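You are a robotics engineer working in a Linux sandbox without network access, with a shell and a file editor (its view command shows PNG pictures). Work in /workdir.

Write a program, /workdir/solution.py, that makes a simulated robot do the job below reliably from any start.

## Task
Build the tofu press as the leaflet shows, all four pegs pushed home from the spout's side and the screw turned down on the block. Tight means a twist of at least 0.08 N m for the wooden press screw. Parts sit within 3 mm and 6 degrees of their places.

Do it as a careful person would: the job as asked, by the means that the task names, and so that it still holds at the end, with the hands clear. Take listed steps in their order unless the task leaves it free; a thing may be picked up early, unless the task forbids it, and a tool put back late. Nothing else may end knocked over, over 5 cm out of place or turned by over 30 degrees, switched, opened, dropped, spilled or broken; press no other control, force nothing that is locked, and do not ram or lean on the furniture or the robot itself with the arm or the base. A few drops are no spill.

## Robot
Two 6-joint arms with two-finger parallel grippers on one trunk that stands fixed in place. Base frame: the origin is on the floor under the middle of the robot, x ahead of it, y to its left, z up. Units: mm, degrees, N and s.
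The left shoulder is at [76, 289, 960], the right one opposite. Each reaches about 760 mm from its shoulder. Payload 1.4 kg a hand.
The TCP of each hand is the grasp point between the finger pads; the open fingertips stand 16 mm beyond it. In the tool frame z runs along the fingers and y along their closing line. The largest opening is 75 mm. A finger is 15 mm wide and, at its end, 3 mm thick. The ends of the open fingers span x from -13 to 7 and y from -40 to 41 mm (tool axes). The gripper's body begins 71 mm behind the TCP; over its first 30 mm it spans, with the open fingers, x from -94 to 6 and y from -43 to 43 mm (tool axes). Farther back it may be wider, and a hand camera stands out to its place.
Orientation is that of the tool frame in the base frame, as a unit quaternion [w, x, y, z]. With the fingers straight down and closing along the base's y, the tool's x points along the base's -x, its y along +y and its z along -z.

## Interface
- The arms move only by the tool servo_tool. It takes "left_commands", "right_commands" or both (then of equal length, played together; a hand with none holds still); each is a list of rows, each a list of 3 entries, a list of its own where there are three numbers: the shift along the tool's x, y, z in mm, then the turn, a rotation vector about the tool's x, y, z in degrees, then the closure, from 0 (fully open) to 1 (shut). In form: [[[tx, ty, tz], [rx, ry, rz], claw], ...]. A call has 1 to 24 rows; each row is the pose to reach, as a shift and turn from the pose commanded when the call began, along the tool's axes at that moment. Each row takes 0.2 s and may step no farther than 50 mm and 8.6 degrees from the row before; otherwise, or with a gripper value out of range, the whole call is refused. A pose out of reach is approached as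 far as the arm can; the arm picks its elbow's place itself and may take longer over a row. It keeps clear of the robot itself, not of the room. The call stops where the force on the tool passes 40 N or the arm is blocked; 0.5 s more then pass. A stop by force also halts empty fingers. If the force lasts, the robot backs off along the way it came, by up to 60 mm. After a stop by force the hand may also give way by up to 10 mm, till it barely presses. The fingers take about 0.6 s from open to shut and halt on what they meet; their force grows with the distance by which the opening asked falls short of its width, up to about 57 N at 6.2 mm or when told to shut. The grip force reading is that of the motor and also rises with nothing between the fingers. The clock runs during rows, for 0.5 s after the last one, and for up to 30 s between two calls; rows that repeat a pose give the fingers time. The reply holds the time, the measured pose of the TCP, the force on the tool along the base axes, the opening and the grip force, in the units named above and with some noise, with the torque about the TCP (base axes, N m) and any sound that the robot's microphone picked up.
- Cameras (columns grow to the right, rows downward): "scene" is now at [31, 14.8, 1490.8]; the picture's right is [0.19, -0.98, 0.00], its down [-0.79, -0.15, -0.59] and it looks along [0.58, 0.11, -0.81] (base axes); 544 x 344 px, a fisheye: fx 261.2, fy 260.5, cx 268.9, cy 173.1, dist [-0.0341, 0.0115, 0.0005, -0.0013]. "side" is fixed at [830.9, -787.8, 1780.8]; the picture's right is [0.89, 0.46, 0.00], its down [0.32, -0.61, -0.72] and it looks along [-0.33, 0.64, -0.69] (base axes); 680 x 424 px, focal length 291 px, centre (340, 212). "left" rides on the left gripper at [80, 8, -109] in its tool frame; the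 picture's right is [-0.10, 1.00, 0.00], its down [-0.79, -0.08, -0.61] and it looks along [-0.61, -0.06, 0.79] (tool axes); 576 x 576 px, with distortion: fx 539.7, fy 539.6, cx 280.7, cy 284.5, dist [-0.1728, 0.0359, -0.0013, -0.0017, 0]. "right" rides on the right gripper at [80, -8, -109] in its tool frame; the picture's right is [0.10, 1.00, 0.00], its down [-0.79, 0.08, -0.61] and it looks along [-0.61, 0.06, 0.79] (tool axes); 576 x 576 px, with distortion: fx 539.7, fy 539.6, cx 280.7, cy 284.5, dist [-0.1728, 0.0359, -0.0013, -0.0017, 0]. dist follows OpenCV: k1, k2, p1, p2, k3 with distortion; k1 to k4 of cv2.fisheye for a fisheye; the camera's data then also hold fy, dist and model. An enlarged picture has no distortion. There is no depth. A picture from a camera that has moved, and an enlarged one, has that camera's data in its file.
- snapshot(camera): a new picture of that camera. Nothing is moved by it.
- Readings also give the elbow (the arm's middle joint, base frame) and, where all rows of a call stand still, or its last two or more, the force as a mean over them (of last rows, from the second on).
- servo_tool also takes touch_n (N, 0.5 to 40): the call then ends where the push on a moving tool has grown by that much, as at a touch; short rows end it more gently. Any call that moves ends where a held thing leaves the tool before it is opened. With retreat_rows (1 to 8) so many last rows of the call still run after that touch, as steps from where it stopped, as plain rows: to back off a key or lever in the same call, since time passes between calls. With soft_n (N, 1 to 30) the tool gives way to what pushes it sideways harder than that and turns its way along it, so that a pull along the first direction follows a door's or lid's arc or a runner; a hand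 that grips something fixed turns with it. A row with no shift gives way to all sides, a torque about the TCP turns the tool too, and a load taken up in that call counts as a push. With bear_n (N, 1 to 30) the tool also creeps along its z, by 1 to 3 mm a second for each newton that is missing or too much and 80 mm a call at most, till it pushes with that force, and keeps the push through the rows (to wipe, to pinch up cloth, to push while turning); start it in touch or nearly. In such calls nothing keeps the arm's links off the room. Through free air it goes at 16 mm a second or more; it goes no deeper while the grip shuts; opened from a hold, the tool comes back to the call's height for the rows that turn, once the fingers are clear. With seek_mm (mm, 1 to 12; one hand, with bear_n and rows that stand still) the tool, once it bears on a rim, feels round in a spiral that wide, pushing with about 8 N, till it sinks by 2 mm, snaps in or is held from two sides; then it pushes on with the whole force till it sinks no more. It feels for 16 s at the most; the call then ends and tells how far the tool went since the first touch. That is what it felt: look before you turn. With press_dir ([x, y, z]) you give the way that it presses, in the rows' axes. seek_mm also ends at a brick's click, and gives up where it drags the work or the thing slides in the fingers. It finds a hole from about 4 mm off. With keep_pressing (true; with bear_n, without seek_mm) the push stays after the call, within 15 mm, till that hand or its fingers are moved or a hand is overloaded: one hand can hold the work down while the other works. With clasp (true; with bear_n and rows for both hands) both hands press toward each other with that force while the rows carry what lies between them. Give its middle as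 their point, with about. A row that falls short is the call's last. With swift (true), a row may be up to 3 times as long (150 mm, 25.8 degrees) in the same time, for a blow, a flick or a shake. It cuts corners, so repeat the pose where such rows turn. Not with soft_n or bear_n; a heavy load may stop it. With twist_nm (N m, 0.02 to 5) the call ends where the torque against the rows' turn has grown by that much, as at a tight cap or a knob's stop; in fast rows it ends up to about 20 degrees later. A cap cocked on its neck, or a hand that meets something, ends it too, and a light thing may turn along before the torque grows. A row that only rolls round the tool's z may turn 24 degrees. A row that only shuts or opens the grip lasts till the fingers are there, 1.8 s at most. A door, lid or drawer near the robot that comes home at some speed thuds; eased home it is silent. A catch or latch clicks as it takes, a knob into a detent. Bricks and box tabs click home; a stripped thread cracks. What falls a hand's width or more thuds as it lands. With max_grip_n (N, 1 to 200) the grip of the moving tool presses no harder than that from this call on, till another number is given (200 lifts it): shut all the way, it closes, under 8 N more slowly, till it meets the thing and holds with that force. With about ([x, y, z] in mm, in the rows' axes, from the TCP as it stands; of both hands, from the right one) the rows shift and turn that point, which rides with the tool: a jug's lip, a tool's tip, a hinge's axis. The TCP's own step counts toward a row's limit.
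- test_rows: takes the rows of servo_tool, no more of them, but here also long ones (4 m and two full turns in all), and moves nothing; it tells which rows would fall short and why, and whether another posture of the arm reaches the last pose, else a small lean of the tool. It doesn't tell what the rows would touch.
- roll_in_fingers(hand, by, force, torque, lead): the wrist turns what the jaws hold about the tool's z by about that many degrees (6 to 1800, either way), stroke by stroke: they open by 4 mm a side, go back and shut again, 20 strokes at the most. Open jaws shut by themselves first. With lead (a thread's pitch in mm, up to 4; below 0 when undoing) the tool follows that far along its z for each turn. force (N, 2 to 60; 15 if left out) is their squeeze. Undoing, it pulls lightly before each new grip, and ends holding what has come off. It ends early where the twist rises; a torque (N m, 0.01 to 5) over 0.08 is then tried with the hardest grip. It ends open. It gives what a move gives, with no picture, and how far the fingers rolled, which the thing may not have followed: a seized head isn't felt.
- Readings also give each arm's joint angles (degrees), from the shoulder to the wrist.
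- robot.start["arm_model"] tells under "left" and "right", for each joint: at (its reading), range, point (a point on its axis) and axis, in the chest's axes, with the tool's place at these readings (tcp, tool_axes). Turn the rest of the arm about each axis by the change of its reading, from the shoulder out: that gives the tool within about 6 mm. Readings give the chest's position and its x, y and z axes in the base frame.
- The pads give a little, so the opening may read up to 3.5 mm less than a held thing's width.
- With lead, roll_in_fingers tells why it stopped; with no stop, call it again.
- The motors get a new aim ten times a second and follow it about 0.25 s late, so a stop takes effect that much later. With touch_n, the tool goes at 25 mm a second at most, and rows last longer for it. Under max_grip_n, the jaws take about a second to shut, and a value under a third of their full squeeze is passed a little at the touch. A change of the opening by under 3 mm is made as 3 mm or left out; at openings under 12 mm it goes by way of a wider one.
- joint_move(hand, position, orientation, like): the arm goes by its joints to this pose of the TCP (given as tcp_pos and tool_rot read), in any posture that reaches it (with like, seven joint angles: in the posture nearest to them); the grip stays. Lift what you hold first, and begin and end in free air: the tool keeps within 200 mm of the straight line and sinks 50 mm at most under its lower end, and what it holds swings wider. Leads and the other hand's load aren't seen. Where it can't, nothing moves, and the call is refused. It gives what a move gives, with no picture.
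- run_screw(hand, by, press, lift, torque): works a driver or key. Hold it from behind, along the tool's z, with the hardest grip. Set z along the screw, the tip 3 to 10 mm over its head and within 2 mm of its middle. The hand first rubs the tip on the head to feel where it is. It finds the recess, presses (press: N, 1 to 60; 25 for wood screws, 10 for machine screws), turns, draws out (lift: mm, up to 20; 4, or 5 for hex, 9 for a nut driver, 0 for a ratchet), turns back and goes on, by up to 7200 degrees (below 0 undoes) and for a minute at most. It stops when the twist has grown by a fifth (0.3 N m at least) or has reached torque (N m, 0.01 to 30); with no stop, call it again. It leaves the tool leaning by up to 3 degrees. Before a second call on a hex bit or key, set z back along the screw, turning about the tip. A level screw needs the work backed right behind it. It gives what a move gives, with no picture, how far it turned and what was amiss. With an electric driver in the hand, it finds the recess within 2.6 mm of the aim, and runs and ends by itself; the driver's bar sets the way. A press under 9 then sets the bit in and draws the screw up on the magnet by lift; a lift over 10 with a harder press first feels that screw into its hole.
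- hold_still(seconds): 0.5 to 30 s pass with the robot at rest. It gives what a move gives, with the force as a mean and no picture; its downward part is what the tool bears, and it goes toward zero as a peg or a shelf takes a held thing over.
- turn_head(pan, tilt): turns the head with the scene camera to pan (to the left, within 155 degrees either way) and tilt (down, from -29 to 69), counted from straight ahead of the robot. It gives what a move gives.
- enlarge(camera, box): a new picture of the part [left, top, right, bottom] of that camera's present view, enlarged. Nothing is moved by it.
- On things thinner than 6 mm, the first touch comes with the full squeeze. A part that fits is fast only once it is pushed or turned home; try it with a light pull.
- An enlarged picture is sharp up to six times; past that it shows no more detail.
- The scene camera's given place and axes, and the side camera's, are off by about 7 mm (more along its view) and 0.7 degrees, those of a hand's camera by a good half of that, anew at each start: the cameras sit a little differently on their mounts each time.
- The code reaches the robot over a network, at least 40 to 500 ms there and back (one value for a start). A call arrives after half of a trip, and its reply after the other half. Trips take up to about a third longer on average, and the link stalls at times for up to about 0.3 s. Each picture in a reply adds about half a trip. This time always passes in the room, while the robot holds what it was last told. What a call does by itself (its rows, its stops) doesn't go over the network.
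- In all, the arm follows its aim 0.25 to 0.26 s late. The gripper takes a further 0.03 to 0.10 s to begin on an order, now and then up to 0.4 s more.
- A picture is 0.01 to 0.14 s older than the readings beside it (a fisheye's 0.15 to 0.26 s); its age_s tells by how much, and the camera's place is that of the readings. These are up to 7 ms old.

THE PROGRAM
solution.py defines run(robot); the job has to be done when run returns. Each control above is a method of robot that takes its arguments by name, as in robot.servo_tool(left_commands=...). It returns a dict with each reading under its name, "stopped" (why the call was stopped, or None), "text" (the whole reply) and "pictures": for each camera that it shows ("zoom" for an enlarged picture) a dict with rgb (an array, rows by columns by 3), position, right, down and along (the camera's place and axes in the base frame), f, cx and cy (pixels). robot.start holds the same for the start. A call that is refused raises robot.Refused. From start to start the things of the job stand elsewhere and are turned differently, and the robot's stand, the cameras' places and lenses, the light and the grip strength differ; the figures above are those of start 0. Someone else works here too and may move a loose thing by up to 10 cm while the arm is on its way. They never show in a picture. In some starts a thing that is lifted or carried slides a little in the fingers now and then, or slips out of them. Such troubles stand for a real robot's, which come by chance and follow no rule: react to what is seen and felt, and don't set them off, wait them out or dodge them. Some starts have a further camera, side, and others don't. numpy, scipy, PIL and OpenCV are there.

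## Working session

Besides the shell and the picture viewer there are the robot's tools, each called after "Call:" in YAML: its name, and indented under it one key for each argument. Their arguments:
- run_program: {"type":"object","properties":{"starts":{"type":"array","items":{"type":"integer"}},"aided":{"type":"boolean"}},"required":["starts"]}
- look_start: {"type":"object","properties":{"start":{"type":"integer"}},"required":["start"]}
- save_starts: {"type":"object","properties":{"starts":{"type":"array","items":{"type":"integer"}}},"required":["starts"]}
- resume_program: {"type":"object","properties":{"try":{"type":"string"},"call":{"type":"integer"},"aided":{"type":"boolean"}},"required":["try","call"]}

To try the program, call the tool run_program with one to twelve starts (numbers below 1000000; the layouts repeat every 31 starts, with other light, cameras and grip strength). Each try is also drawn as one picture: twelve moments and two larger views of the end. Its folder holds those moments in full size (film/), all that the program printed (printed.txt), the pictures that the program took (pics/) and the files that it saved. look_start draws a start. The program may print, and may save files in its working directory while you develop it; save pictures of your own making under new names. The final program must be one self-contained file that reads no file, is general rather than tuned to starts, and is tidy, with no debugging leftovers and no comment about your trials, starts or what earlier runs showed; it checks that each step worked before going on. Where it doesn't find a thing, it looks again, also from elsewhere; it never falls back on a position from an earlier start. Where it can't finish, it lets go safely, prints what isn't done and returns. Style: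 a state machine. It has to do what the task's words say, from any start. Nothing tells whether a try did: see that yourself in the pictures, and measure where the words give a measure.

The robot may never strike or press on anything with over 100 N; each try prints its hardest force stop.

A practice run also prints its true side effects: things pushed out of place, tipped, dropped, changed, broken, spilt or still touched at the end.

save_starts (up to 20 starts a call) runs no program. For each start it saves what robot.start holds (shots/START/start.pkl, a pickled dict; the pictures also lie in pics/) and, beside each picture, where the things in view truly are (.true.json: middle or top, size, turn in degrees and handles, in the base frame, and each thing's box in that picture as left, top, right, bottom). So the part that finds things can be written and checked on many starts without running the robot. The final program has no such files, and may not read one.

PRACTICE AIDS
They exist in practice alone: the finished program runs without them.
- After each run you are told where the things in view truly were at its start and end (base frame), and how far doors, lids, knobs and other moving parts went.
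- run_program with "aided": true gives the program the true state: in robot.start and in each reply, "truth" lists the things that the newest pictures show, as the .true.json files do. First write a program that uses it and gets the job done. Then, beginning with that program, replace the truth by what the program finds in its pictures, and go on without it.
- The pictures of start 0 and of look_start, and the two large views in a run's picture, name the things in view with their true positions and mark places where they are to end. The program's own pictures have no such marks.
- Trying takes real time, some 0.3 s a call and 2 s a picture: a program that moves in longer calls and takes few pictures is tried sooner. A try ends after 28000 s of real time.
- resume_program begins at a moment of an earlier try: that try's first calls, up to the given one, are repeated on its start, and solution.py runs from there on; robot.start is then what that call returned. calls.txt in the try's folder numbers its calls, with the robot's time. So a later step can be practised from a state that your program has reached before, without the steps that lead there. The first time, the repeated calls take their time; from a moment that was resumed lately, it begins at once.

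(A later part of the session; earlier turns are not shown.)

```bash
cd /workdir; cat src/10_geometry.py src/20_parts.py
```

```text
import collections
import functools
import itertools

import cv2
import numpy as np
from scipy.spatial.transform import Rotation

cv2.setNumThreads(1)
EYE = np.eye(3)
EX, EY, EZ = EYE


# ---------------------------------------------------------------- rigid motions

def vec(*values):
    return np.array(values, float)


def unit(v):
    return v / np.maximum(np.linalg.norm(v, axis=-1, keepdims=True), 1e-9)


def turn(v):
    """Rotation matrix of a rotation vector in degrees."""
    return cv2.Rodrigues(np.radians(np.asarray(v, float)))[0]


def turn_of(R):
    """Rotation vector, in degrees, of a rotation matrix."""
    return np.degrees(Rotation.from_matrix(R[..., :3, :3]).as_rotvec())


def frame(p=(0, 0, 0), R=EYE):
    T = np.eye(4)
    T[:3, :3], T[:3, 3] = R, p
    return T


def inverse(T):
    return frame(-T[:3, :3].T @ T[:3, 3], T[:3, :3].T)


def carry(T, points):
    return points @ T[:3, :3].T + T[:3, 3]


def shifted(T, v):
    return frame(T[:3, 3] + v, T[:3, :3])


def turned(T, v, pivot=None):
    pivot = T[:3, 3] if pivot is None else pivot
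    R = turn(v)
    return frame(pivot + R @ (T[:3, 3] - pivot), R @ T[:3, :3])


def gap(a, b):
    """Shift and turn that lead from pose a to pose b."""
    return b[:3, 3] - a[:3, 3], turn_of(b[:3, :3] @ a[:3, :3].T)


def between(a, b, share):
    shift, rot = gap(a, b)
    return shifted(turned(a, rot * share), shift * share)


def skew(v):
    return np.array([[0, -v[2], v[1]], [v[2], 0, -v[0]], [-v[1], v[0], 0.0]])


def heading(v):
    return np.degrees(np.arctan2(v[1], v[0]))


def length(v):
    return float(np.linalg.norm(v))


# ---------------------------------------------------------------- shapes

def box(x, y, z):
    """Corners of a box; a single number stands for a span about zero."""
    return np.array([(-s, s) if np.isscalar(s) else sorted(s) for s in (x, y, z)], float).T


class Shape:
    """Boxes less cut-out boxes, with round rods and the rims of drilled holes.

    A rod is (axis, start point, length, radius at the start, radius at the end);
    a rim is (axis, centre, radius, sign of the face's normal).
    """
    STEP = 1.5

    def __init__(self, tint, add=(), cut=(), rods=(), rims=(), rounding=0.0):
        self.tint, self.rods, self.rounding = tint, rods, rounding
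        self.boxes = np.zeros((0, 2, 3))
        rows = self._carve(np.array(add), np.array(cut).reshape(-1, 2, 3)) if add else []
        for axis, centre, radius, sign in rims:
            rows.append(self._circle(axis, centre, radius, sign, -1))
        self.hull = list(self.boxes)
        for axis, start, size, r0, r1 in rods:
            end = start + EYE[axis] * size
            for point, radius, sign in ((start, r0, -1), (end, r1, 1)):
                if not any(a == axis and length(s + EYE[a] * n * (sign < 0) - point) < 0.1
                           and abs((q1 if sign < 0 else q0) - radius) < 0.1 for a, s, n, q0, q1 in rods):
                    rows.append(self._circle(axis, point, radius, sign, 1))
            side = (1 - EYE[axis]) * max(r0, r1)
            self.hull.append(np.array([start - side, end + side]))
        self.hull = np.array(self.hull)
        self.lo, self.hi = self.hull[:, 0].min(0), self.hull[:, 1].max(0)
        self.corners = np.array(list(itertools.product(*zip(self.lo, self.hi))))
        self.edges = np.vstack(rows)

    @staticmethod
    def _rows(points, tangent, first, second, convex):
        """Edge samples: point, tangent, both faces' normals, convexity, running number."""
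        rows = np.zeros((len(points), 14))
        rows[:, 0:3], rows[:, 3:6], rows[:, 6:9], rows[:, 9:12] = points, tangent, first, second
        rows[:, 12], rows[:, 13] = convex, np.arange(len(points))
        return rows

    def _circle(self, axis, centre, radius, sign, outward):
        angle = np.linspace(0, 2 * np.pi, int(2 * np.pi * radius / self.STEP), endpoint=False)[:, None]
        radial = np.cos(angle) * EYE[(axis + 1) % 3] + np.sin(angle) * EYE[(axis + 2) % 3]
        return self._rows(centre + radius * radial, np.cross(EYE[axis], radial), sign * EYE[axis], outward * radial, 1)

    def _carve(self, add, cut):
        grid = [np.unique(np.concatenate([add[:, :, a].ravel(), cut[:, :, a].ravel()])) for a in range(3)]
        middles = np.stack(np.meshgrid(*[(g[1:] + g[:-1]) / 2 for g in grid], indexing="ij"), -1)[..., None, :]
        full = (((middles > add[:, 0]) & (middles < add[:, 1])).all(-1).any(-1)
                & ~((middles > cut[:, 0]) & (middles < cut[:, 1])).all(-1).any(-1))
        todo, boxes = full.copy(), []
        while todo.any():
            lo = np.argwhere(todo)[0]
            hi = lo + 1
            for a in (1, 0, 2):
                for end, step in ((hi, 1), (lo, -1)):
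                    while 0 <= end[a] + step <= full.shape[a]:
                        end[a] += step
                        if not full[tuple(map(slice, lo, hi))].all():
                            end[a] -= step
                            break
            todo[tuple(map(slice, lo, hi))] = False
            boxes.append([[grid[a][end[a]] for a in range(3)] for end in (lo, hi)])
        self.boxes = np.array(boxes)
        rows, padded = [], np.pad(full, 1)
        for a in range(3):
            b, c = (a + 1) % 3, (a + 2) % 3
            cells = padded.transpose(a, b, c)[1:-1]
            for j, k in itertools.product(range(len(grid[b])), range(len(grid[c]))):
                around = cells[:, j:j + 2, k:k + 2].reshape(-1, 4)
                for code, run in itertools.groupby(range(len(around)), lambda i: tuple(around[i])):
                    run = list(run)
                    if sum(code) not in (1, 3):
                        continue
                    convex = sum(code) == 1
                    odd, sign = code.index(convex), -1 if convex else 1
                    along = np.arange(grid[a][run[0]] + 1 + self.rounding,
                                      grid[a][run[-1] + 1] - 0.99 - self.rounding, self.STEP)
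                    points = along[:, None] * EYE[a] + grid[b][j] * EYE[b] + grid[c][k] * EYE[c]
                    rows.append(self._rows(points, EYE[a], sign * (odd // 2 * 2 - 1) * EYE[b],
                                           sign * (odd % 2 * 2 - 1) * EYE[c], convex))
        return rows

    def outline(self, eye):
        """Edge samples that face an eye given in the shape's frame; column 12 then marks outline edges."""
        rows = self.edges
        sight = unit(eye - rows[:, :3])
        first, second = (sight * rows[:, 6:9]).sum(1), (sight * rows[:, 9:12]).sum(1)
        convex = rows[:, 12] > 0
        crease = np.minimum(first, second) > 0.06
        keep = np.where(convex, np.maximum(first, second) > 0.06, crease)
        if self.rounding:
            keep &= ~crease
        rows = rows[keep]
        rows[:, 12] = ~crease[keep]
        if self.rounding:
            soft = np.flatnonzero((np.abs(rows[:, 3:6]).max(1) == 1) & (np.abs(rows[:, :2]).max(1) >= self.boxes[0, 1, 0]))
            corner, normal = rows[soft, 6:9] + rows[soft, 9:12], unit(np.cross(rows[soft, 3:6], eye - rows[soft, :3]))
            normal *= np.sign((normal * corner).sum(1, keepdims=True))
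            rows[soft, :3] += self.rounding * (normal - corner)
            rows[soft, 6:9] = rows[soft, 9:12] = self.rounding * normal
        parts = [rows]
        for axis, start, size, r0, r1 in self.rods:
            away = (eye - start) * (1 - EYE[axis])
            if length(away) < 1.5 * max(r0, r1):
                continue
            share = np.arange(0.75, size, self.STEP)[:, None] / size
            cosine = (r0 + r1) / 2 / length(away)
            for sign in (-1, 1):
                normal = unit(away) * cosine + sign * np.sqrt(1 - cosine ** 2) * np.cross(EYE[axis], unit(away))
                points = start + share * size * EYE[axis] + (r0 + share * (r1 - r0)) * normal
                parts.append(self._rows(points, unit(size * EYE[axis] + (r1 - r0) * normal), normal, normal, 1))
        return np.vstack(parts)

    def hides(self, eye, points):
        """Which of the points this shape hides from the eye, all in the shape's frame."""
        rays = (points - eye).astype(np.float32)
        rays[np.abs(rays) < 1e-6] = 1e-6
        hidden = np.zeros(len(points), bool)
        near = np.flatnonzero(pierced(np.array([[self.lo, self.hi]]) - eye, rays))
        rays = rays[near]
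        if len(self.boxes):
            hidden[near] = pierced(self.boxes - eye, rays)
        for axis, start, size, r0, r1 in self.rods:
            flat, offset = rays * (1 - EYE[axis]), (eye - start) * (1 - EYE[axis])
            a, b = (flat * flat).sum(1), flat @ offset
            root = b * b - a * (offset @ offset - (min(r0, r1) - 0.2) ** 2)
            spread = np.sqrt(np.maximum(root, 0))
            ends = (start[axis] + vec(0, size)[:, None] - eye[axis]) / rays[:, axis]
            enter, leave = np.maximum((-b - spread) / a, ends.min(0)), np.minimum((-b + spread) / a, ends.max(0))
            hidden[near] |= (root > 0) & (enter < leave) & (enter < 1) & (leave > 0)
        return hidden

    def distance(self, points):
        """Distance of points from the shape's solid, below zero inside."""
        best = np.full(len(points), np.inf)
        for lo, hi in self.boxes:
            best = np.minimum(best, outside(np.maximum(lo - points, points - hi)))
        for axis, start, size, r0, r1 in self.rods:
            offset = points - start
            radial = np.linalg.norm(offset * (1 - EYE[axis]), axis=1) - max(r0, r1)
            best = np.minimum(best, outside(np.c_[radial, np.maximum(-offset[:, axis], offset[:, axis] - size)]))
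        return best


def outside(excess):
    return np.sqrt((np.maximum(excess, 0) ** 2).sum(1)) + np.minimum(excess.max(1), 0)


def pierced(boxes, rays):
    """Which rays from the origin meet one of the boxes before their end."""
    enter, leave = np.float32(0), np.float32(1)
    for a in range(3):
        slope = 1 / rays[:, a, None]
        t0, t1 = slope * boxes[:, 0, a].astype(np.float32), slope * boxes[:, 1, a].astype(np.float32)
        enter, leave = np.maximum(enter, np.minimum(t0, t1)), np.minimum(leave, np.maximum(t0, t1))
    return (enter < leave).any(1)


# ---------------------------------------------------------------- the kit
# Each part's frame has z up as it sits in the finished press, x away from the spout
# and y along the base. A peg's x runs from its head to its tip.

BOTH = (-1, 1)
GROOVE_X, SLOT_Y, SOCKET_Y = 46.0, 71.0, 125.0
BASE_WEIGHT, FEET, PITCH, PEG_DROOP = 11.0, 3.0, 2.0, 5.0
CAMERA = vec(80, 0, -109)

BASE = Shape(
    "honey",
    add=[box(85, 155, (0, 26)), box((-108, -85), 13, (6, 19))]
    + [box(20.7, (s * 100.3, s * 149.7), (26, 59)) for s in BOTH],
    cut=[box((s * 39.3, s * 52.7), 95.7, (18, 26)) for s in BOTH]
    + [box(10.7, (s * 107.3, s * 142.7), (18, 59)) for s in BOTH] + [box((-108, 30), 6, (12, 26))],
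    rims=[(0, vec(-20.7, s * SOCKET_Y, 43), 4.6, -1) for s in BOTH])
LONG_BOARD = Shape(
    "pale", add=[box(6, 95, (0, 68))], cut=[box(6, (s * 64.3, s * 77.7), (37, 68)) for s in BOTH],
    rims=[(0, vec(6 * s, y, z), 1.7, s) for s in BOTH for y in (-45, -15, 15, 45) for z in (26.3, 46.3)])
END_BOARD = Shape(
    "pale", add=[box(70, 6, (0, 60))], cut=[box((s * 39.3, s * 52.7), 6, (0, 30)) for s in BOTH],
    rims=[(1, vec(x, 6 * s, z), 1.7, s) for s in BOTH for x in (-20, 0, 20) for z in (18.2, 38.2)])
GRATE = Shape("brown", add=[box(39, 64, (0, 16))], cut=[box((s * 7, s * 27), 50, (0, 16)) for s in BOTH])
LID = Shape("pale", add=[box(39, 64, (0, 12)), box(10, 45, (12, 50))],
            rods=[(2, vec(0, 0, 50), 6, 5, 5), (2, vec(0, 0, 56), 3, 5, 3.5)])
BLOCK = Shape("red", rods=[(2, vec(0, 0, 0), 26, 22.6, 22.6)])
UPRIGHT = Shape("brown", add=[box(10, 17, (0, 109)), box(10, 11, (109, 158))],
                rims=[(0, vec(10 * s, 0, z), 4.7, s) for s in BOTH for z in (25, 136)])
BEAM = Shape("brown", add=[box(21, 150, (0, 22))], cut=[box(10.7, (s * 113.3, s * 136.7), (0, 22)) for s in BOTH],
             rims=[(2, vec(0, 0, 11 + 11 * s), 9.4, s) for s in BOTH])
PEG = Shape("red", rods=[(0, vec(0.5, 0, 0), 19.5, 8.6, 8.6), (0, vec(20, 0, 0), 44, 4.1, 4.1),
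                         (0, vec(64, 0, 0), 6, 4.1, 2.7)])
SCREW = Shape("red", add=[box(9, 29, (44, 64))], rounding=3.0,
              rods=[(2, vec(0, 0, 0), 4, 6, 8), (2, vec(0, 0, 4), 40, 8, 8)])


def tray(half):
    return ([box(165, half, (0, 7))] + [box((s * 160.5, s * 165), half, (7, 10)) for s in BOTH]
            + [box(165, (s * (half - 4.5), s * half), (7, 10)) for s in BOTH])


RAIL = box((-98, -88), (-45, 119), (7, 11.1))
RACKS = [(x, 42.3 + s * 25) for x in (-30, 25) for s in BOTH] + [(x, s * 50 - 3) for x in (80, 135) for s in BOTH]
LEFT_TRAY = Shape(
    "green", add=tray(132.5) + [box((-125, -89), (-105.5, -69.5), (7, 26.3)), RAIL]
    + [box((x + s * 7.7, x + s * 15), (y - 9, y + 9), (7, 21)) for x, y in RACKS for s in BOTH],
    rims=[(2, vec(-107, -87.4, 26.3), 9.8, 1)])
RIGHT_TRAY = Shape("green", add=tray(127.5))


def leaflet_room(wings):
    """The room that the leaflet may take up behind the base's first place; beside the base it begins farther back."""
    return Shape("paper", add=[box((front + 0.2 * z, 320), half, (z, z + 50))
                               for z in range(0, 300, 50) for front, half in ((108, 170), (max(wings, 108), 240))])


class Finger(Shape):
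    """A wedge whose pad is the plane y = 0 and which thickens toward one side."""
    PROFILE = np.array([(-52, -92, 24.0), (-42, -69, 20.3), (-31, -49, 15.8), (-10, -27, 7.5), (3, -16, 5.2), (16, -5, 2.6)])
    OUTLINE = np.array([(6.95, 22.87, -48.05), (6.9, 15.34, -29.98), (6.78, 7.61, -11.28), (6.52, 4.52, 6.94),
                        (6.84, 2.6, 16.09), (6.19, 0.03, 15.93), (-4.15, 0.01, 15.92), (-16.35, 0.05, 2.72),
                        (-26.76, 0.72, -8.88), (-43.4, 1.86, -27.2)])

    def __init__(self, side):
        z, back, thick = self.PROFILE.T
        levels = np.linspace(z[0], z[-1], 13)
        add = [box((np.interp(a, z, back), 7), (0, side * np.interp(a, z, thick)), (a, b))
               for a, b in zip(levels, levels[1:])]
        super().__init__("finger", add + [box((-94, 9), (0, side * 25), (-71, z[0]))])
        line, rows = self.OUTLINE * (1, side, 1), []
        for a, b in zip(line, line[1:]):
            share = np.arange(0.75, length(b - a), self.STEP)[:, None] / length(b - a)
            outward = unit(np.cross(a - CAMERA, b - a)) * side
            rows.append(self._rows(a + share * (b - a), unit(b - a), outward, outward, 1))
        self.edges = np.vstack(rows)

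    def outline(self, eye):
        return self.edges.copy()


FINGERS = [Finger(side) for side in BOTH]
PALM = Shape("finger", add=[box((-94, 11), 60, (-110, -60))])
CUFF = Shape("finger", rods=[(2, vec(-44, 0, -250), 160, 34, 34)], add=[box((50, 105), 30, (-140, -90))])
WRIST = Shape("finger", add=[box((-104, 30), 36, 36)])
WRIST_BALLS = np.array([(-80, 13 * s, 13 * t, 26) for s in BOTH for t in BOTH] + [(-50, 0, 0, 40), (0, 0, -74, 42)], float)
LIMB = Shape("finger", rods=[(2, vec(0, 0, -35), 330, 42, 42)])


@functools.lru_cache(64)
def hand_balls(width):
    """Balls (centre and radius, in the tool's frame) that stand for a hand with this opening."""
    z, back, thick = Finger.PROFILE.T
    balls = []
    for level in (14.7, 10, 5, 0, -6, -13, -21, -30, -40):
        rear, radius = np.interp(level, z, back), np.interp(level, z, thick) / 2
        for x in np.linspace(rear + radius, 7 - radius, int((7 - rear) / (5 + radius)) + 2):
            balls += [(x, s * (width / 2 + radius), level, radius) for s in BOTH]
    balls += [(x, s * (width / 2 + 11), -60, 15) for x in (-84, -62, -42, -22, -2) for s in BOTH]
    balls += [(x, y, -84, 18) for x in (-82, -56, -30, -5) for y in (-32, 0, 32)]
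    balls += [(-44, 0, level, 40) for level in (-115, -150, -185, -220)]
    return np.array(balls + [(20, 0, -115, 26), (50, 0, -120, 28), (86, -12, -118, 30), (86, 12, -118, 30)])


class Kind:
    """A shape with its weight, the axes that may be up when it rests, its symmetry and the places to grip it.

    A pinch is (point, closing axis, width); the hand may come to it from any side that the part leaves free.
    """

    def __init__(self, name, shape, ups=(EZ,), spin=(2, 1), weight=0.0, pinches=(), depths=(0, 6, 11), yaws=range(0, 360, 10)):
        self.name, self.shape, self.weight, self.pinches, self.depths = name, shape, weight, pinches, depths
        self.centre = (shape.lo + shape.hi) / 2
        axis, count = spin
        self.turns = np.array([turned(np.eye(4), EYE[axis] * 360 * k / count, self.centre) for k in range(count)])
        self.attitudes, self.balls = self._attitudes(ups, yaws), self._fill(shape)
        self.probes = shape.corners if count < 3 else self.centre + (shape.corners[[0, -1]] - self.centre) * EYE[axis]

    def _attitudes(self, ups, yaws):
        """The rotations that bring one of these axes up, less those that look like an earlier one."""
        found = []
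        for up, yaw in itertools.product(ups, yaws):
            R = turn(yaw * EZ) @ turn(np.degrees(np.arccos(up[2])) * unit(np.cross(up, EZ) + 1e-8 * EX))
            twins = (R @ self.turns[:, :3, :3])[:, None]
            if not found or np.abs(twins - found).max((2, 3)).min() > 0.14 * (len(self.turns) > 2) + 1e-3:
                found.append(R)
        return found

    def leanings(self):
        """Attitudes in which a fallen part may be propped up: rolled about its length, or with an end raised."""
        thin, wide, long = EYE[np.argsort(self.shape.hi - self.shape.lo)]
        ups = [turn(roll * long) @ thin for roll in range(0, 360, 15)]
        ups += [turn(roll * long) @ turn(pitch * wide) @ thin for roll in (0, 180) for pitch in (-28, -14, 14, 28)]
        return self._attitudes(unit(np.array(ups)), range(0, 360, 10))

    @staticmethod
    def _fill(shape):
        """Balls that stand for the part: large ones inside it, and points along its edges."""
        grid = np.stack(np.meshgrid(*[np.linspace(a + 4, b - 4, int((b - a) / 9) + 2) for a, b in zip(shape.lo, shape.hi)]), -1)
        inner = np.c_[grid.reshape(-1, 3), -shape.distance(grid.reshape(-1, 3))]
        inner, rim = inner[inner[:, 3] > 3], shape.edges[shape.edges[:, 13] % 7 == 0, :3]
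        return np.vstack([inner[::len(inner) // 60 + 1], np.c_[rim, np.zeros(len(rim))]])

    def resting(self, R, spot):
        """The pose in which the part rests in this attitude with its middle over a spot."""
        low = ((self.shape.corners - self.centre) @ R[2]).min() - FEET * (self.shape is BASE)
        return frame(spot - low * EZ - R @ self.centre, R)

    def steady(self, R):
        """Whether the part may be left in this attitude."""
        return self.name in ("long board", "end board", "upright", "beam") and R[2, 2] > -0.5 or R[2] @ self.attitudes[0][2] > 0.9

    def grips(self):
        """Tool poses in the part's frame, with the width and the drawback of each; a peg's head is not to hide its shank."""
        poses, widths, costs = [], [], []
        for point, axis, width in self.pinches:
            balls = hand_balls(width + 7)
            for sign, angle, depth in itertools.product(BOTH, range(0, 360, 10), self.depths):
                along = turn(EYE[axis] * angle)[:, (axis + 1) % 3]
                T = frame(point - depth * along, np.c_[np.cross(sign * EYE[axis], along), sign * EYE[axis], along])
                if all((self.shape.distance(carry(T, balls[:, :3] - back * EZ)) - balls[:, 3]).min() > 1 for back in (0, 12, 25)):
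                    end_on = np.degrees(np.arccos(-unit(carry(T, CAMERA) - point)[0])) if self.shape is PEG else 90
                    poses.append(T)
                    widths.append(width)
                    costs.append(0.12 * depth + 0.015 * length(point - self.centre) + 5 * (width > 60)
                                 + 4 * max(1 - (end_on / 26) ** 2, 0))
        return np.array(poses), np.array(widths), np.array(costs)


SQUARE = range(-24, 25, 3)
KINDS = [
    Kind("left tray", LEFT_TRAY, yaws=SQUARE),
    Kind("right tray", RIGHT_TRAY, yaws=SQUARE),
    Kind("base", BASE, pinches=[(vec(0, s * SOCKET_Y, 46), 1, 49.4) for s in BOTH], yaws=SQUARE),
    Kind("beam", BEAM, (EZ, EX), (2, 2), 1.7, [(vec(0, y, 12), 0, 42) for y in (0, 25)] + [(vec(0, 25, 11), 2, 22)]),
    Kind("grate", GRATE, (EZ,), (2, 2), 0.8, [(vec(0, y, 8), 0, 14) for y in (0, 14)] + [(vec(0, 57, 8), 1, 14)]),
    Kind("upright", UPRIGHT, (EX, EY, EZ), (2, 2), 0.6,
         [(vec(0, 0, z), 1, 34) for z in (60, 85)] + [(vec(0, 0, z), 0, 20) for z in (65, 95)]),
    Kind("lid", LID, (EZ,), (2, 2), 1.2, [(vec(0, y, 36), 0, 20) for y in (0, 20)]),
    Kind("long board", LONG_BOARD, (EZ, EX, -EZ), (2, 2), 0.9,
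         [(vec(0, 86.35, 55), 1, 17.3), (vec(0, 0, 52), 0, 12), (vec(0, 35, 52), 0, 12), (vec(0, 0, 34), 2, 68)]),
    Kind("end board", END_BOARD, (EZ, EY, -EZ), (2, 2), 0.55,
         [(vec(x, 0, 46), 1, 12) for x in (0, 18)] + [(vec(61.35, 0, 12), 0, 17.3), (vec(0, 0, 30), 2, 60)]),
    Kind("screw", SCREW, (EX, EZ, -EZ), (2, 2), 0.2, [(vec(0, 0, 54), 1, 57), (vec(0, 0, 54), 0, 17)]),
    Kind("block", BLOCK, (EZ,), (2, 18), 0.3, [(vec(0, 0, 14), 0, 45.2)]),
    Kind("peg", PEG, (EZ, EX), (0, 24), 0.05, [(vec(11, 0, 0), 1, 16)], (11, 13.5))]
KIND = {kind.name: kind for kind in KINDS}
```

```bash
cd /workdir; cat src/30_belief.py
```

```text
# ---------------------------------------------------------------- what is known, and how well

class Node:
    """A frame with six uncertain numbers: a shift (mm) and a turn (degrees) in its parent's axes."""

    def __init__(self, belief, name, pose, parent=None, shape=None):
        self.belief, self.name, self.pose, self.parent, self.shape = belief, name, pose, parent, shape
        self.slot = belief.add(self)

    def world(self):
        return self.pose if self.parent is None else self.parent.world() @ self.pose

    def chain(self):
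        return [self] + ([] if self.parent is None else self.parent.chain())

    def twist(self, origin):
        """Motion about an origin (mm, radians, world axes) for each of the node's six numbers."""
        axes = EYE if self.parent is None else self.parent.world()[:3, :3]
        spin = np.radians(1) * axes
        return np.block([[axes, skew(self.world()[:3, 3] - origin) @ spin], [0 * EYE, spin]])

    def nudge(self, step):
        self.pose = shifted(turned(self.pose, step[3:]), step[:3])

    @property
    def state(self):
        return self.pose

    @state.setter
    def state(self, pose):
        self.pose = pose

    def fade(self, share, doubt):
        """Forget part of what is known of a frame that strays about its parent by this much."""
        cov = self.belief.cov
        self.pose = between(np.eye(4), self.pose, share)
        cov[self.slot] *= share
        cov[:, self.slot] *= share
        self.loosen(np.sqrt(1 - share ** 2) * doubt)

    def put(self, pose, doubt, parent=None, pivot=None):
        """Start anew from a world pose, with these standard deviations."""
        self.parent = parent
        self.pose = pose if parent is None else inverse(parent.world()) @ pose
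        self.belief.cov[self.slot], self.belief.cov[:, self.slot] = 0, 0
        self.loosen(doubt, pivot)

    def loosen(self, doubt, pivot=None):
        """Add doubt, as six numbers or as columns of them; turns are about the frame's origin or a point of its parent."""
        modes = np.diag(np.array(doubt, float)) if np.ndim(doubt) == 1 else doubt
        if pivot is not None:
            modes[:3, 3:] = np.radians(skew(pivot - self.pose[:3, 3])) @ modes[3:, 3:]
        self.belief.cov[np.ix_(self.slot, self.slot)] += modes @ modes.T


class Fixture(Node):
    """A body whose pose on its parent is not in doubt."""

    def __init__(self, shape, parent, pose=np.eye(4)):
        self.shape, self.parent, self.pose = shape, parent, pose

    def chain(self):
        return self.parent.chain()


class Belief:
    """One Kalman filter over the poses of the arms, the cameras and the parts."""

    def __init__(self):
        self.nodes, self.cov = [], np.zeros((0, 0))

    def add(self, node):
        self.nodes.append(node)
        self.cov = np.pad(self.cov, (0, 6))
        slot = np.arange(len(self.cov) - 6, len(self.cov))
        self.cov[slot, slot] = 1e-6
        return slot

    def save(self):
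        return [node.state for node in self.nodes], self.cov.copy()

    def restore(self, saved):
        for node, state in zip(self.nodes, saved[0]):
            node.state = state
        self.cov = saved[1].copy()

    def nudge(self, step):
        for node in self.nodes:
            if step[node.slot].any():
                node.nudge(step[node.slot])

    def relative(self, node, other, origin):
        """How a node moves against another, about an origin, for each number of the state."""
        rows = np.zeros((6, len(self.cov)))
        for sign, end in ((1, node), (-1, other)):
            for link in ([] if end is None else end.chain()):
                rows[:, link.slot] += sign * link.twist(origin)
        return rows

    def doubt(self, node, other, point):
        """Standard deviations (mm along the world's axes) of a point of one node against another."""
        rows = self.relative(node, other, point)[:3]
        return np.sqrt(np.diag(rows @ self.cov @ rows.T))

    def gain(self, information):
        """Covariance after measurements with this information matrix."""
        cov = np.linalg.solve(np.eye(len(self.cov)) + self.cov @ information, self.cov)
        return (cov + cov.T) / 2


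# ---------------------------------------------------------------- pictures

def camera_pose(data):
    axes = np.c_[data["right"], data["down"], data["along"]]
    return frame(data["position"], Rotation.from_matrix(axes).as_matrix())


def sample(image, x, y):
    shape = x.shape
    x, y = (a.astype(np.float32).reshape(shape[0], -1) for a in (x, y))
    values = cv2.remap(image, x, y, cv2.INTER_LINEAR, borderMode=cv2.BORDER_REPLICATE)
    return values.reshape(shape + image.shape[2:])


class Picture:
    """An undistorted picture, with maps of its wooden colour and of its edges."""
    COARSE = 3

    def __init__(self, data, eye):
        self.eye, self.f, self.centre = eye, data["f"], vec(data["cx"], data["cy"]) - 0.5
        self.rgb = cv2.GaussianBlur(data["rgb"].astype(np.float32), (0, 0), 0.8)
        self.size = vec(*self.rgb.shape[1::-1])
        red, green, blue = cv2.split(cv2.GaussianBlur(self.rgb, (0, 0), 1.0))
        self.warmth = (red - 0.5 * green - 0.5 * blue) / (red + green + blue + 20)
        self.wood = np.clip((self.warmth - 0.015) / 0.04, 0, 1)
        self.noise = float(np.median(np.linalg.norm(self.rgb[2::6, ::6] - self.rgb[:-2:6, ::6], axis=2)))
        self.maps = None

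    def project(self, points):
        eye = self.eye.world()
        local = (points - eye[:3, 3]) @ eye[:3, :3]
        depth = np.maximum(local[..., 2:], 1.0)
        return self.centre + self.f * local[..., :2] / depth, depth[..., 0]

    def holds(self, pixels, margin=4):
        return ((pixels > margin) & (pixels < self.size - 1 - margin)).all(-1)

    def oriented(self):
        """Shrunk maps: edge strength for eight directions, then the wooden colour."""
        if self.maps is None:
            scale = 1 / self.COARSE
            small = cv2.resize(self.rgb, None, fx=scale, fy=scale, interpolation=cv2.INTER_AREA)
            gx, gy = cv2.Sobel(small, -1, 1, 0, scale=0.25), cv2.Sobel(small, -1, 0, 1, scale=0.25)
            xx, xy, yy = (gx * gx).sum(2), (gx * gy).sum(2), (gy * gy).sum(2)
            norm = xx + yy + (0.16 * small.mean(2)) ** 2 + (2 * self.noise) ** 2 + 4
            maps = []
            for angle in np.arange(8) * np.pi / 4:
                aligned = np.maximum(np.float32(np.cos(angle)) * (xx - yy) + np.float32(2 * np.sin(angle)) * xy, 0)
                strength = (aligned / norm) ** 2
                maps.append(cv2.GaussianBlur(strength, (0, 0), 0.7) - 0.7 * cv2.blur(strength, (11, 11)))
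            maps.append(cv2.resize(self.wood, small.shape[1::-1], interpolation=cv2.INTER_AREA))
            self.maps = np.array(maps, np.float32)
        return self.maps

    def edges_near(self, marks, reach):
        """Offsets along each mark's normal at which the picture has edges, and how likely each is the mark's."""
        steps = np.arange(-reach - 2, reach + 3.0)
        x, y = (marks.pixel[:, k, None] + marks.normal[:, k, None] * steps for k in (0, 1))
        dx, dy = -2 * marks.normal[:, 1:], 2 * marks.normal[:, :1]
        profile = (sample(self.rgb, x, y) + sample(self.rgb, x + dx, y + dy) + sample(self.rgb, x - dx, y - dy)) / 3
        rise = profile[:, 2:] - profile[:, :-2]
        slope = np.sqrt(np.einsum("ijk,ijk->ij", rise, rise))
        before, here, after = slope[:, :-2], slope[:, 1:-1], slope[:, 2:]
        peak = (here > before) & (here >= after)
        offsets = steps[2:-2] + 0.5 * (before - after) / np.minimum(before - 2 * here + after, -1e-3) * peak
        weight = peak * here ** 2 / (here ** 2 + (0.06 * profile[:, 2:-2, 1]) ** 2 + (1.8 * self.noise) ** 2 + 1)
        wood = sample(self.wood, x, y)
        match = np.where(marks.wooden[:, None], wood, 1 - wood)
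        light = profile.sum(2)
        darker = np.clip((0.8 * light[:, 4:] - light[:, :-4]) / (0.2 * light[:, 4:] + 1), 0, 1)
        inside = np.maximum(match[:, :-4], 0.7 * darker * marks.glossy[:, None])
        weight *= 0.1 + 0.9 * np.where(marks.dark[:, None], darker, inside)
        weight *= np.where(marks.outline[:, None], 1, 0.1 + 0.9 * match[:, 4:])
        hue = profile / (light[..., None] + 20)
        inner, outer = (hue[:, np.clip(np.arange(2, len(steps) - 2) + k, 0, len(steps) - 1)] for k in (-4, 4))
        weight *= np.where(marks.glossy[:, None], np.clip(np.abs(inner - outer).sum(2) / 0.09, 0.4, 1), 1)
        weight *= self.holds(np.stack([x[:, 2:-2], y[:, 2:-2]], -1), 2)
        best = np.argsort(-weight, axis=1)[:, :4]
        return np.take_along_axis(offsets, best, 1), np.take_along_axis(weight, best, 1)


class Marks:
    """Points on the model's edges that a picture should show."""
    SPACING = 7.0

    def __init__(self, picture, bodies, covers, margin=4):
        self.picture, self.bodies = picture, bodies
        self.origin = picture.eye.world()[:3, 3]
        poses = {body: body.world() for body in [*bodies, *covers]}
        poses = {body: T for body, T in poses.items() if self._in_view(carry(T, body.shape.corners), margin)}
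        blocks = [np.zeros((0, 15))]
        for index, body in enumerate(bodies):
            if body in poses:
                blocks.append(self._of_body(index, body, poses[body], margin))
        rows = np.vstack(blocks)
        lifted = rows[:, 0:3] + 0.25 * rows[:, 6:9]
        for body, T in poses.items():
            back = inverse(T)
            hidden = body.shape.hides(carry(back, self.origin), carry(back, lifted))
            if body.shape.tint == "finger" and body in bodies:
                hidden &= rows[:, 11] != bodies.index(body)
            rows, lifted = rows[~hidden], lifted[~hidden]
        self.point, self.outline, self.wooden = rows[:, 0:3], rows[:, 9] > 0, rows[:, 10] > 0
        self.owner, self.across = rows[:, 11].astype(int), rows[:, 12:]
        tints = np.array([body.shape.tint for body in bodies])[self.owner]
        self.dark, self.glossy = tints == "finger", (tints == "red") & self.outline
        self.pixel, self.depth = picture.project(self.point)
        along = unit(picture.project(self.point + 0.1 * rows[:, 3:6])[0] - self.pixel)
        self.normal = np.c_[-along[:, 1], along[:, 0]]
        outward = picture.project(self.point + 0.1 * rows[:, 6:9])[0] - self.pixel
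        self.normal *= np.where((outward * self.normal).sum(1) < 0, -1, 1)[:, None]

    def _in_view(self, corners, margin):
        pixels, depth = self.picture.project(corners)
        return depth.max() > 20 and (pixels.max(0) > margin).all() and (pixels.min(0) < self.picture.size - margin).all()

    def _of_body(self, index, body, T, margin):
        rows = body.shape.outline(carry(inverse(T), self.origin))
        points, tangents = carry(T, rows[:, 0:3]), rows[:, 3:6] @ T[:3, :3].T
        pixels, depth = self.picture.project(points)
        pitch = np.linalg.norm(self.picture.project(points + Shape.STEP * tangents)[0] - pixels, axis=1)
        stride = np.maximum(np.round(self.SPACING / np.maximum(pitch, 0.1)), 1)
        keep = (rows[:, 13] % stride == stride // 2) & (depth > 30) & self.picture.holds(pixels, margin)
        outward = (rows[:, 6:9] + rows[:, 9:12]) @ T[:3, :3].T
        wooden = body.shape.tint not in ("green", "finger")
        return np.c_[points, tangents, outward, rows[:, 12], np.tile([wooden, index], (len(rows), 1)), 1 - rows[:, 3:6] ** 2][keep]

    def response(self, belief, direction, chosen=slice(None)):
        """Pixels that each mark moves along a direction for each number of the state."""
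        picture, point, owner = self.picture, self.point[chosen], self.owner[chosen]
        slant = (direction * (self.pixel[chosen] - picture.centre)).sum(1) / picture.f
        gradient = np.c_[direction, -slant] @ picture.eye.world()[:3, :3].T * (picture.f / self.depth[chosen, None])
        local = np.c_[gradient, np.cross(point - self.origin, gradient)]
        rows = np.zeros((len(point), len(belief.cov)))
        for index in np.unique(owner):
            own = owner == index
            rows[own] = local[own] @ belief.relative(self.bodies[index], picture.eye, self.origin)
        return rows


class Fit:
    """Fits the belief to the edges in one picture."""
    PIXEL = 2.5

    def __init__(self, belief, picture, bodies, covers=()):
        self.belief, self.picture, self.bodies, self.covers = belief, picture, list(bodies), covers
        self.moved = np.zeros(len(belief.cov))
        self.after = belief.cov
        self.score, self.count, self.weakest, self.spread = {}, {}, {}, 0.0

    def _solve(self, rows, weight, residual):
        """The further step of the state that weighs these residuals against what was known before."""
        used = np.flatnonzero(np.abs(rows).sum(0) > 1e-9)
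        rows, cov = rows[:, used], self.belief.cov
        information = rows.T @ (rows * weight[:, None])
        mixing = np.linalg.inv(np.eye(len(used)) + information @ cov[np.ix_(used, used)])
        spread = cov[:, used] @ mixing
        self.after = cov - spread @ information @ cov[used]
        return spread @ (rows.T @ (weight * residual) + information @ self.moved[used]) - self.moved

    def _apply(self, step):
        self.belief.nudge(step)
        self.moved += step

    def jump(self, rng):
        """Start from a random state that the belief allows."""
        values, axes = np.linalg.eigh(self.belief.cov)
        self._apply(axes @ (np.sqrt(np.maximum(values, 0)) * rng.normal(size=len(values))))

    def search(self, group, least=5.0):
        """Slide and roll a group's marks over the picture, as far as they are in doubt, to where they fit best."""
        marks = Marks(self.picture, self.bodies, self.covers, margin=-10)
        chosen = np.flatnonzero(np.isin(marks.owner, [self.bodies.index(body) for body in group]))
        if len(chosen) < 12:
            return
        chosen = chosen[::len(chosen) // 260 + 1]
        pixel, normal = marks.pixel[chosen], marks.normal[chosen]
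        arm = pixel - pixel.mean(0)
        radius = np.sqrt((arm ** 2).sum(1).mean())
        swirl = np.c_[-arm[:, 1], arm[:, 0]] / radius
        across, down = (marks.response(self.belief, np.tile(e, (len(chosen), 1)), chosen) for e in np.eye(2))
        modes = np.array([across.mean(0), down.mean(0), (swirl[:, 0] @ across + swirl[:, 1] @ down) / len(chosen)])
        cov = modes @ self.after @ modes.T + np.diag([least ** 2, least ** 2, 1.0])
        self.spread = max(self.spread, np.sqrt(cov.diagonal().max()))
        cell, maps = self.picture.COARSE, self.picture.oriented()
        span = np.minimum(np.ceil(2.8 * np.sqrt(np.diag(cov)[:2]) / cell), 40).astype(int)
        pad = span.max() + 30
        maps = np.pad(maps, ((0, 0), (pad, pad), (pad, pad)))
        maps[8, :pad], maps[8, -pad:], maps[8, :, :pad], maps[8, :, -pad:] = 0.6, 0.6, 0.6, 0.6
        windows = np.lib.stride_tricks.sliding_window_view(maps, (2 * span[1] + 1, 2 * span[0] + 1), (1, 2))
        shifts = np.stack(np.meshgrid(*[np.arange(-s, s + 1.0) * cell for s in span]), -1)
        layer = np.round(np.arctan2(normal[:, 1], normal[:, 0]) * 8 / np.pi).astype(int) % 8
        sign = np.where(marks.wooden[chosen], 1, -1).astype(np.float32)
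        turns = min(int(2.5 * np.sqrt(cov[2, 2]) / 4), 7)
        best = (-np.inf, None)
        for roll in np.arange(-turns, turns + 1) * 4.0:
            spot = pixel + roll * swirl
            on, inside = ((np.round((p + 0.5) / cell - 0.5).astype(int) + pad - span) for p in (spot, spot - 4 * normal))
            score = windows[layer, on[:, 1], on[:, 0]].mean(0)
            score += 0.3 * np.tensordot(sign, windows[8, inside[:, 1], inside[:, 0]], 1) / len(sign)
            offset = np.dstack([shifts, np.full(score.shape, roll)])
            score -= 0.006 * np.einsum("ijk,kl,ijl->ij", offset, np.linalg.inv(cov), offset)
            if score.max() > best[0]:
                best = (score.max(), offset.reshape(-1, 3)[score.argmax()])
        self._hold(modes, best[1])

    def _hold(self, modes, offset):
        cov = self.after
        gain = cov @ modes.T @ np.linalg.inv(modes @ cov @ modes.T + np.diag([1.0, 1.0, 4.0]))
        self._apply(gain @ offset)
        self.after = cov - gain @ modes @ cov

    def refine(self, widths):
        """Pull the marks onto the edges near them, with ever narrower windows (pixels)."""
        for width in widths:
            marks = Marks(self.picture, self.bodies, self.covers)
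            if len(marks.point) < 6:
                self.after, self.score, self.count = self.belief.cov, {}, {}
                return
            offsets, likely = self.picture.edges_near(marks, int(2.5 * width + 1))
            rows = marks.response(self.belief, marks.normal)
            step = np.zeros(len(self.moved))
            for narrow in (1.0, 0.8, 0.65):
                share = likely * np.exp(-0.5 * ((offsets - (rows @ step)[:, None]) / (width * narrow)) ** 2)
                total = share.sum(1)
                residual = (share * offsets).sum(1) / (total + 1e-9)
                step = self._solve(rows, total / (total + 0.15) / self.PIXEL ** 2, residual)
            self._apply(step)
        near = (likely * np.exp(-0.5 * ((offsets - (rows @ step)[:, None]) / 1.3) ** 2)).max(1)
        for index, body in enumerate(self.bodies):
            own = marks.owner == index
            self.count[body] = int(own.sum())
            self.score[body] = float(near[own].mean()) if self.count[body] else 0.0
            self.weakest[body] = ((near[own] @ marks.across[own] + 6 * self.score[body]) / (marks.across[own].sum(0) + 6)).min()

    def total(self):
        count = sum(self.count.values())
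        return sum(self.score[body] * self.count[body] for body in self.count) / max(count, 1)

    def scores(self):
        """The score of each body of which enough is in view; for matt wood, that of the edges across its worst axis."""
        return {body: (self.score if body.shape.tint in ("red", "green") else self.weakest)[body]
                for body in self.count if self.count[body] >= 10}

    def merit(self, singles):
        """The total, in which some bodies count as much as all the others."""
        scores = [score for body, score in self.scores().items() if body in singles]
        return (self.total() + min(scores + [self.total()])) / 2

    def keep(self):
        self.belief.cov = (self.after + self.after.T) / 2
```

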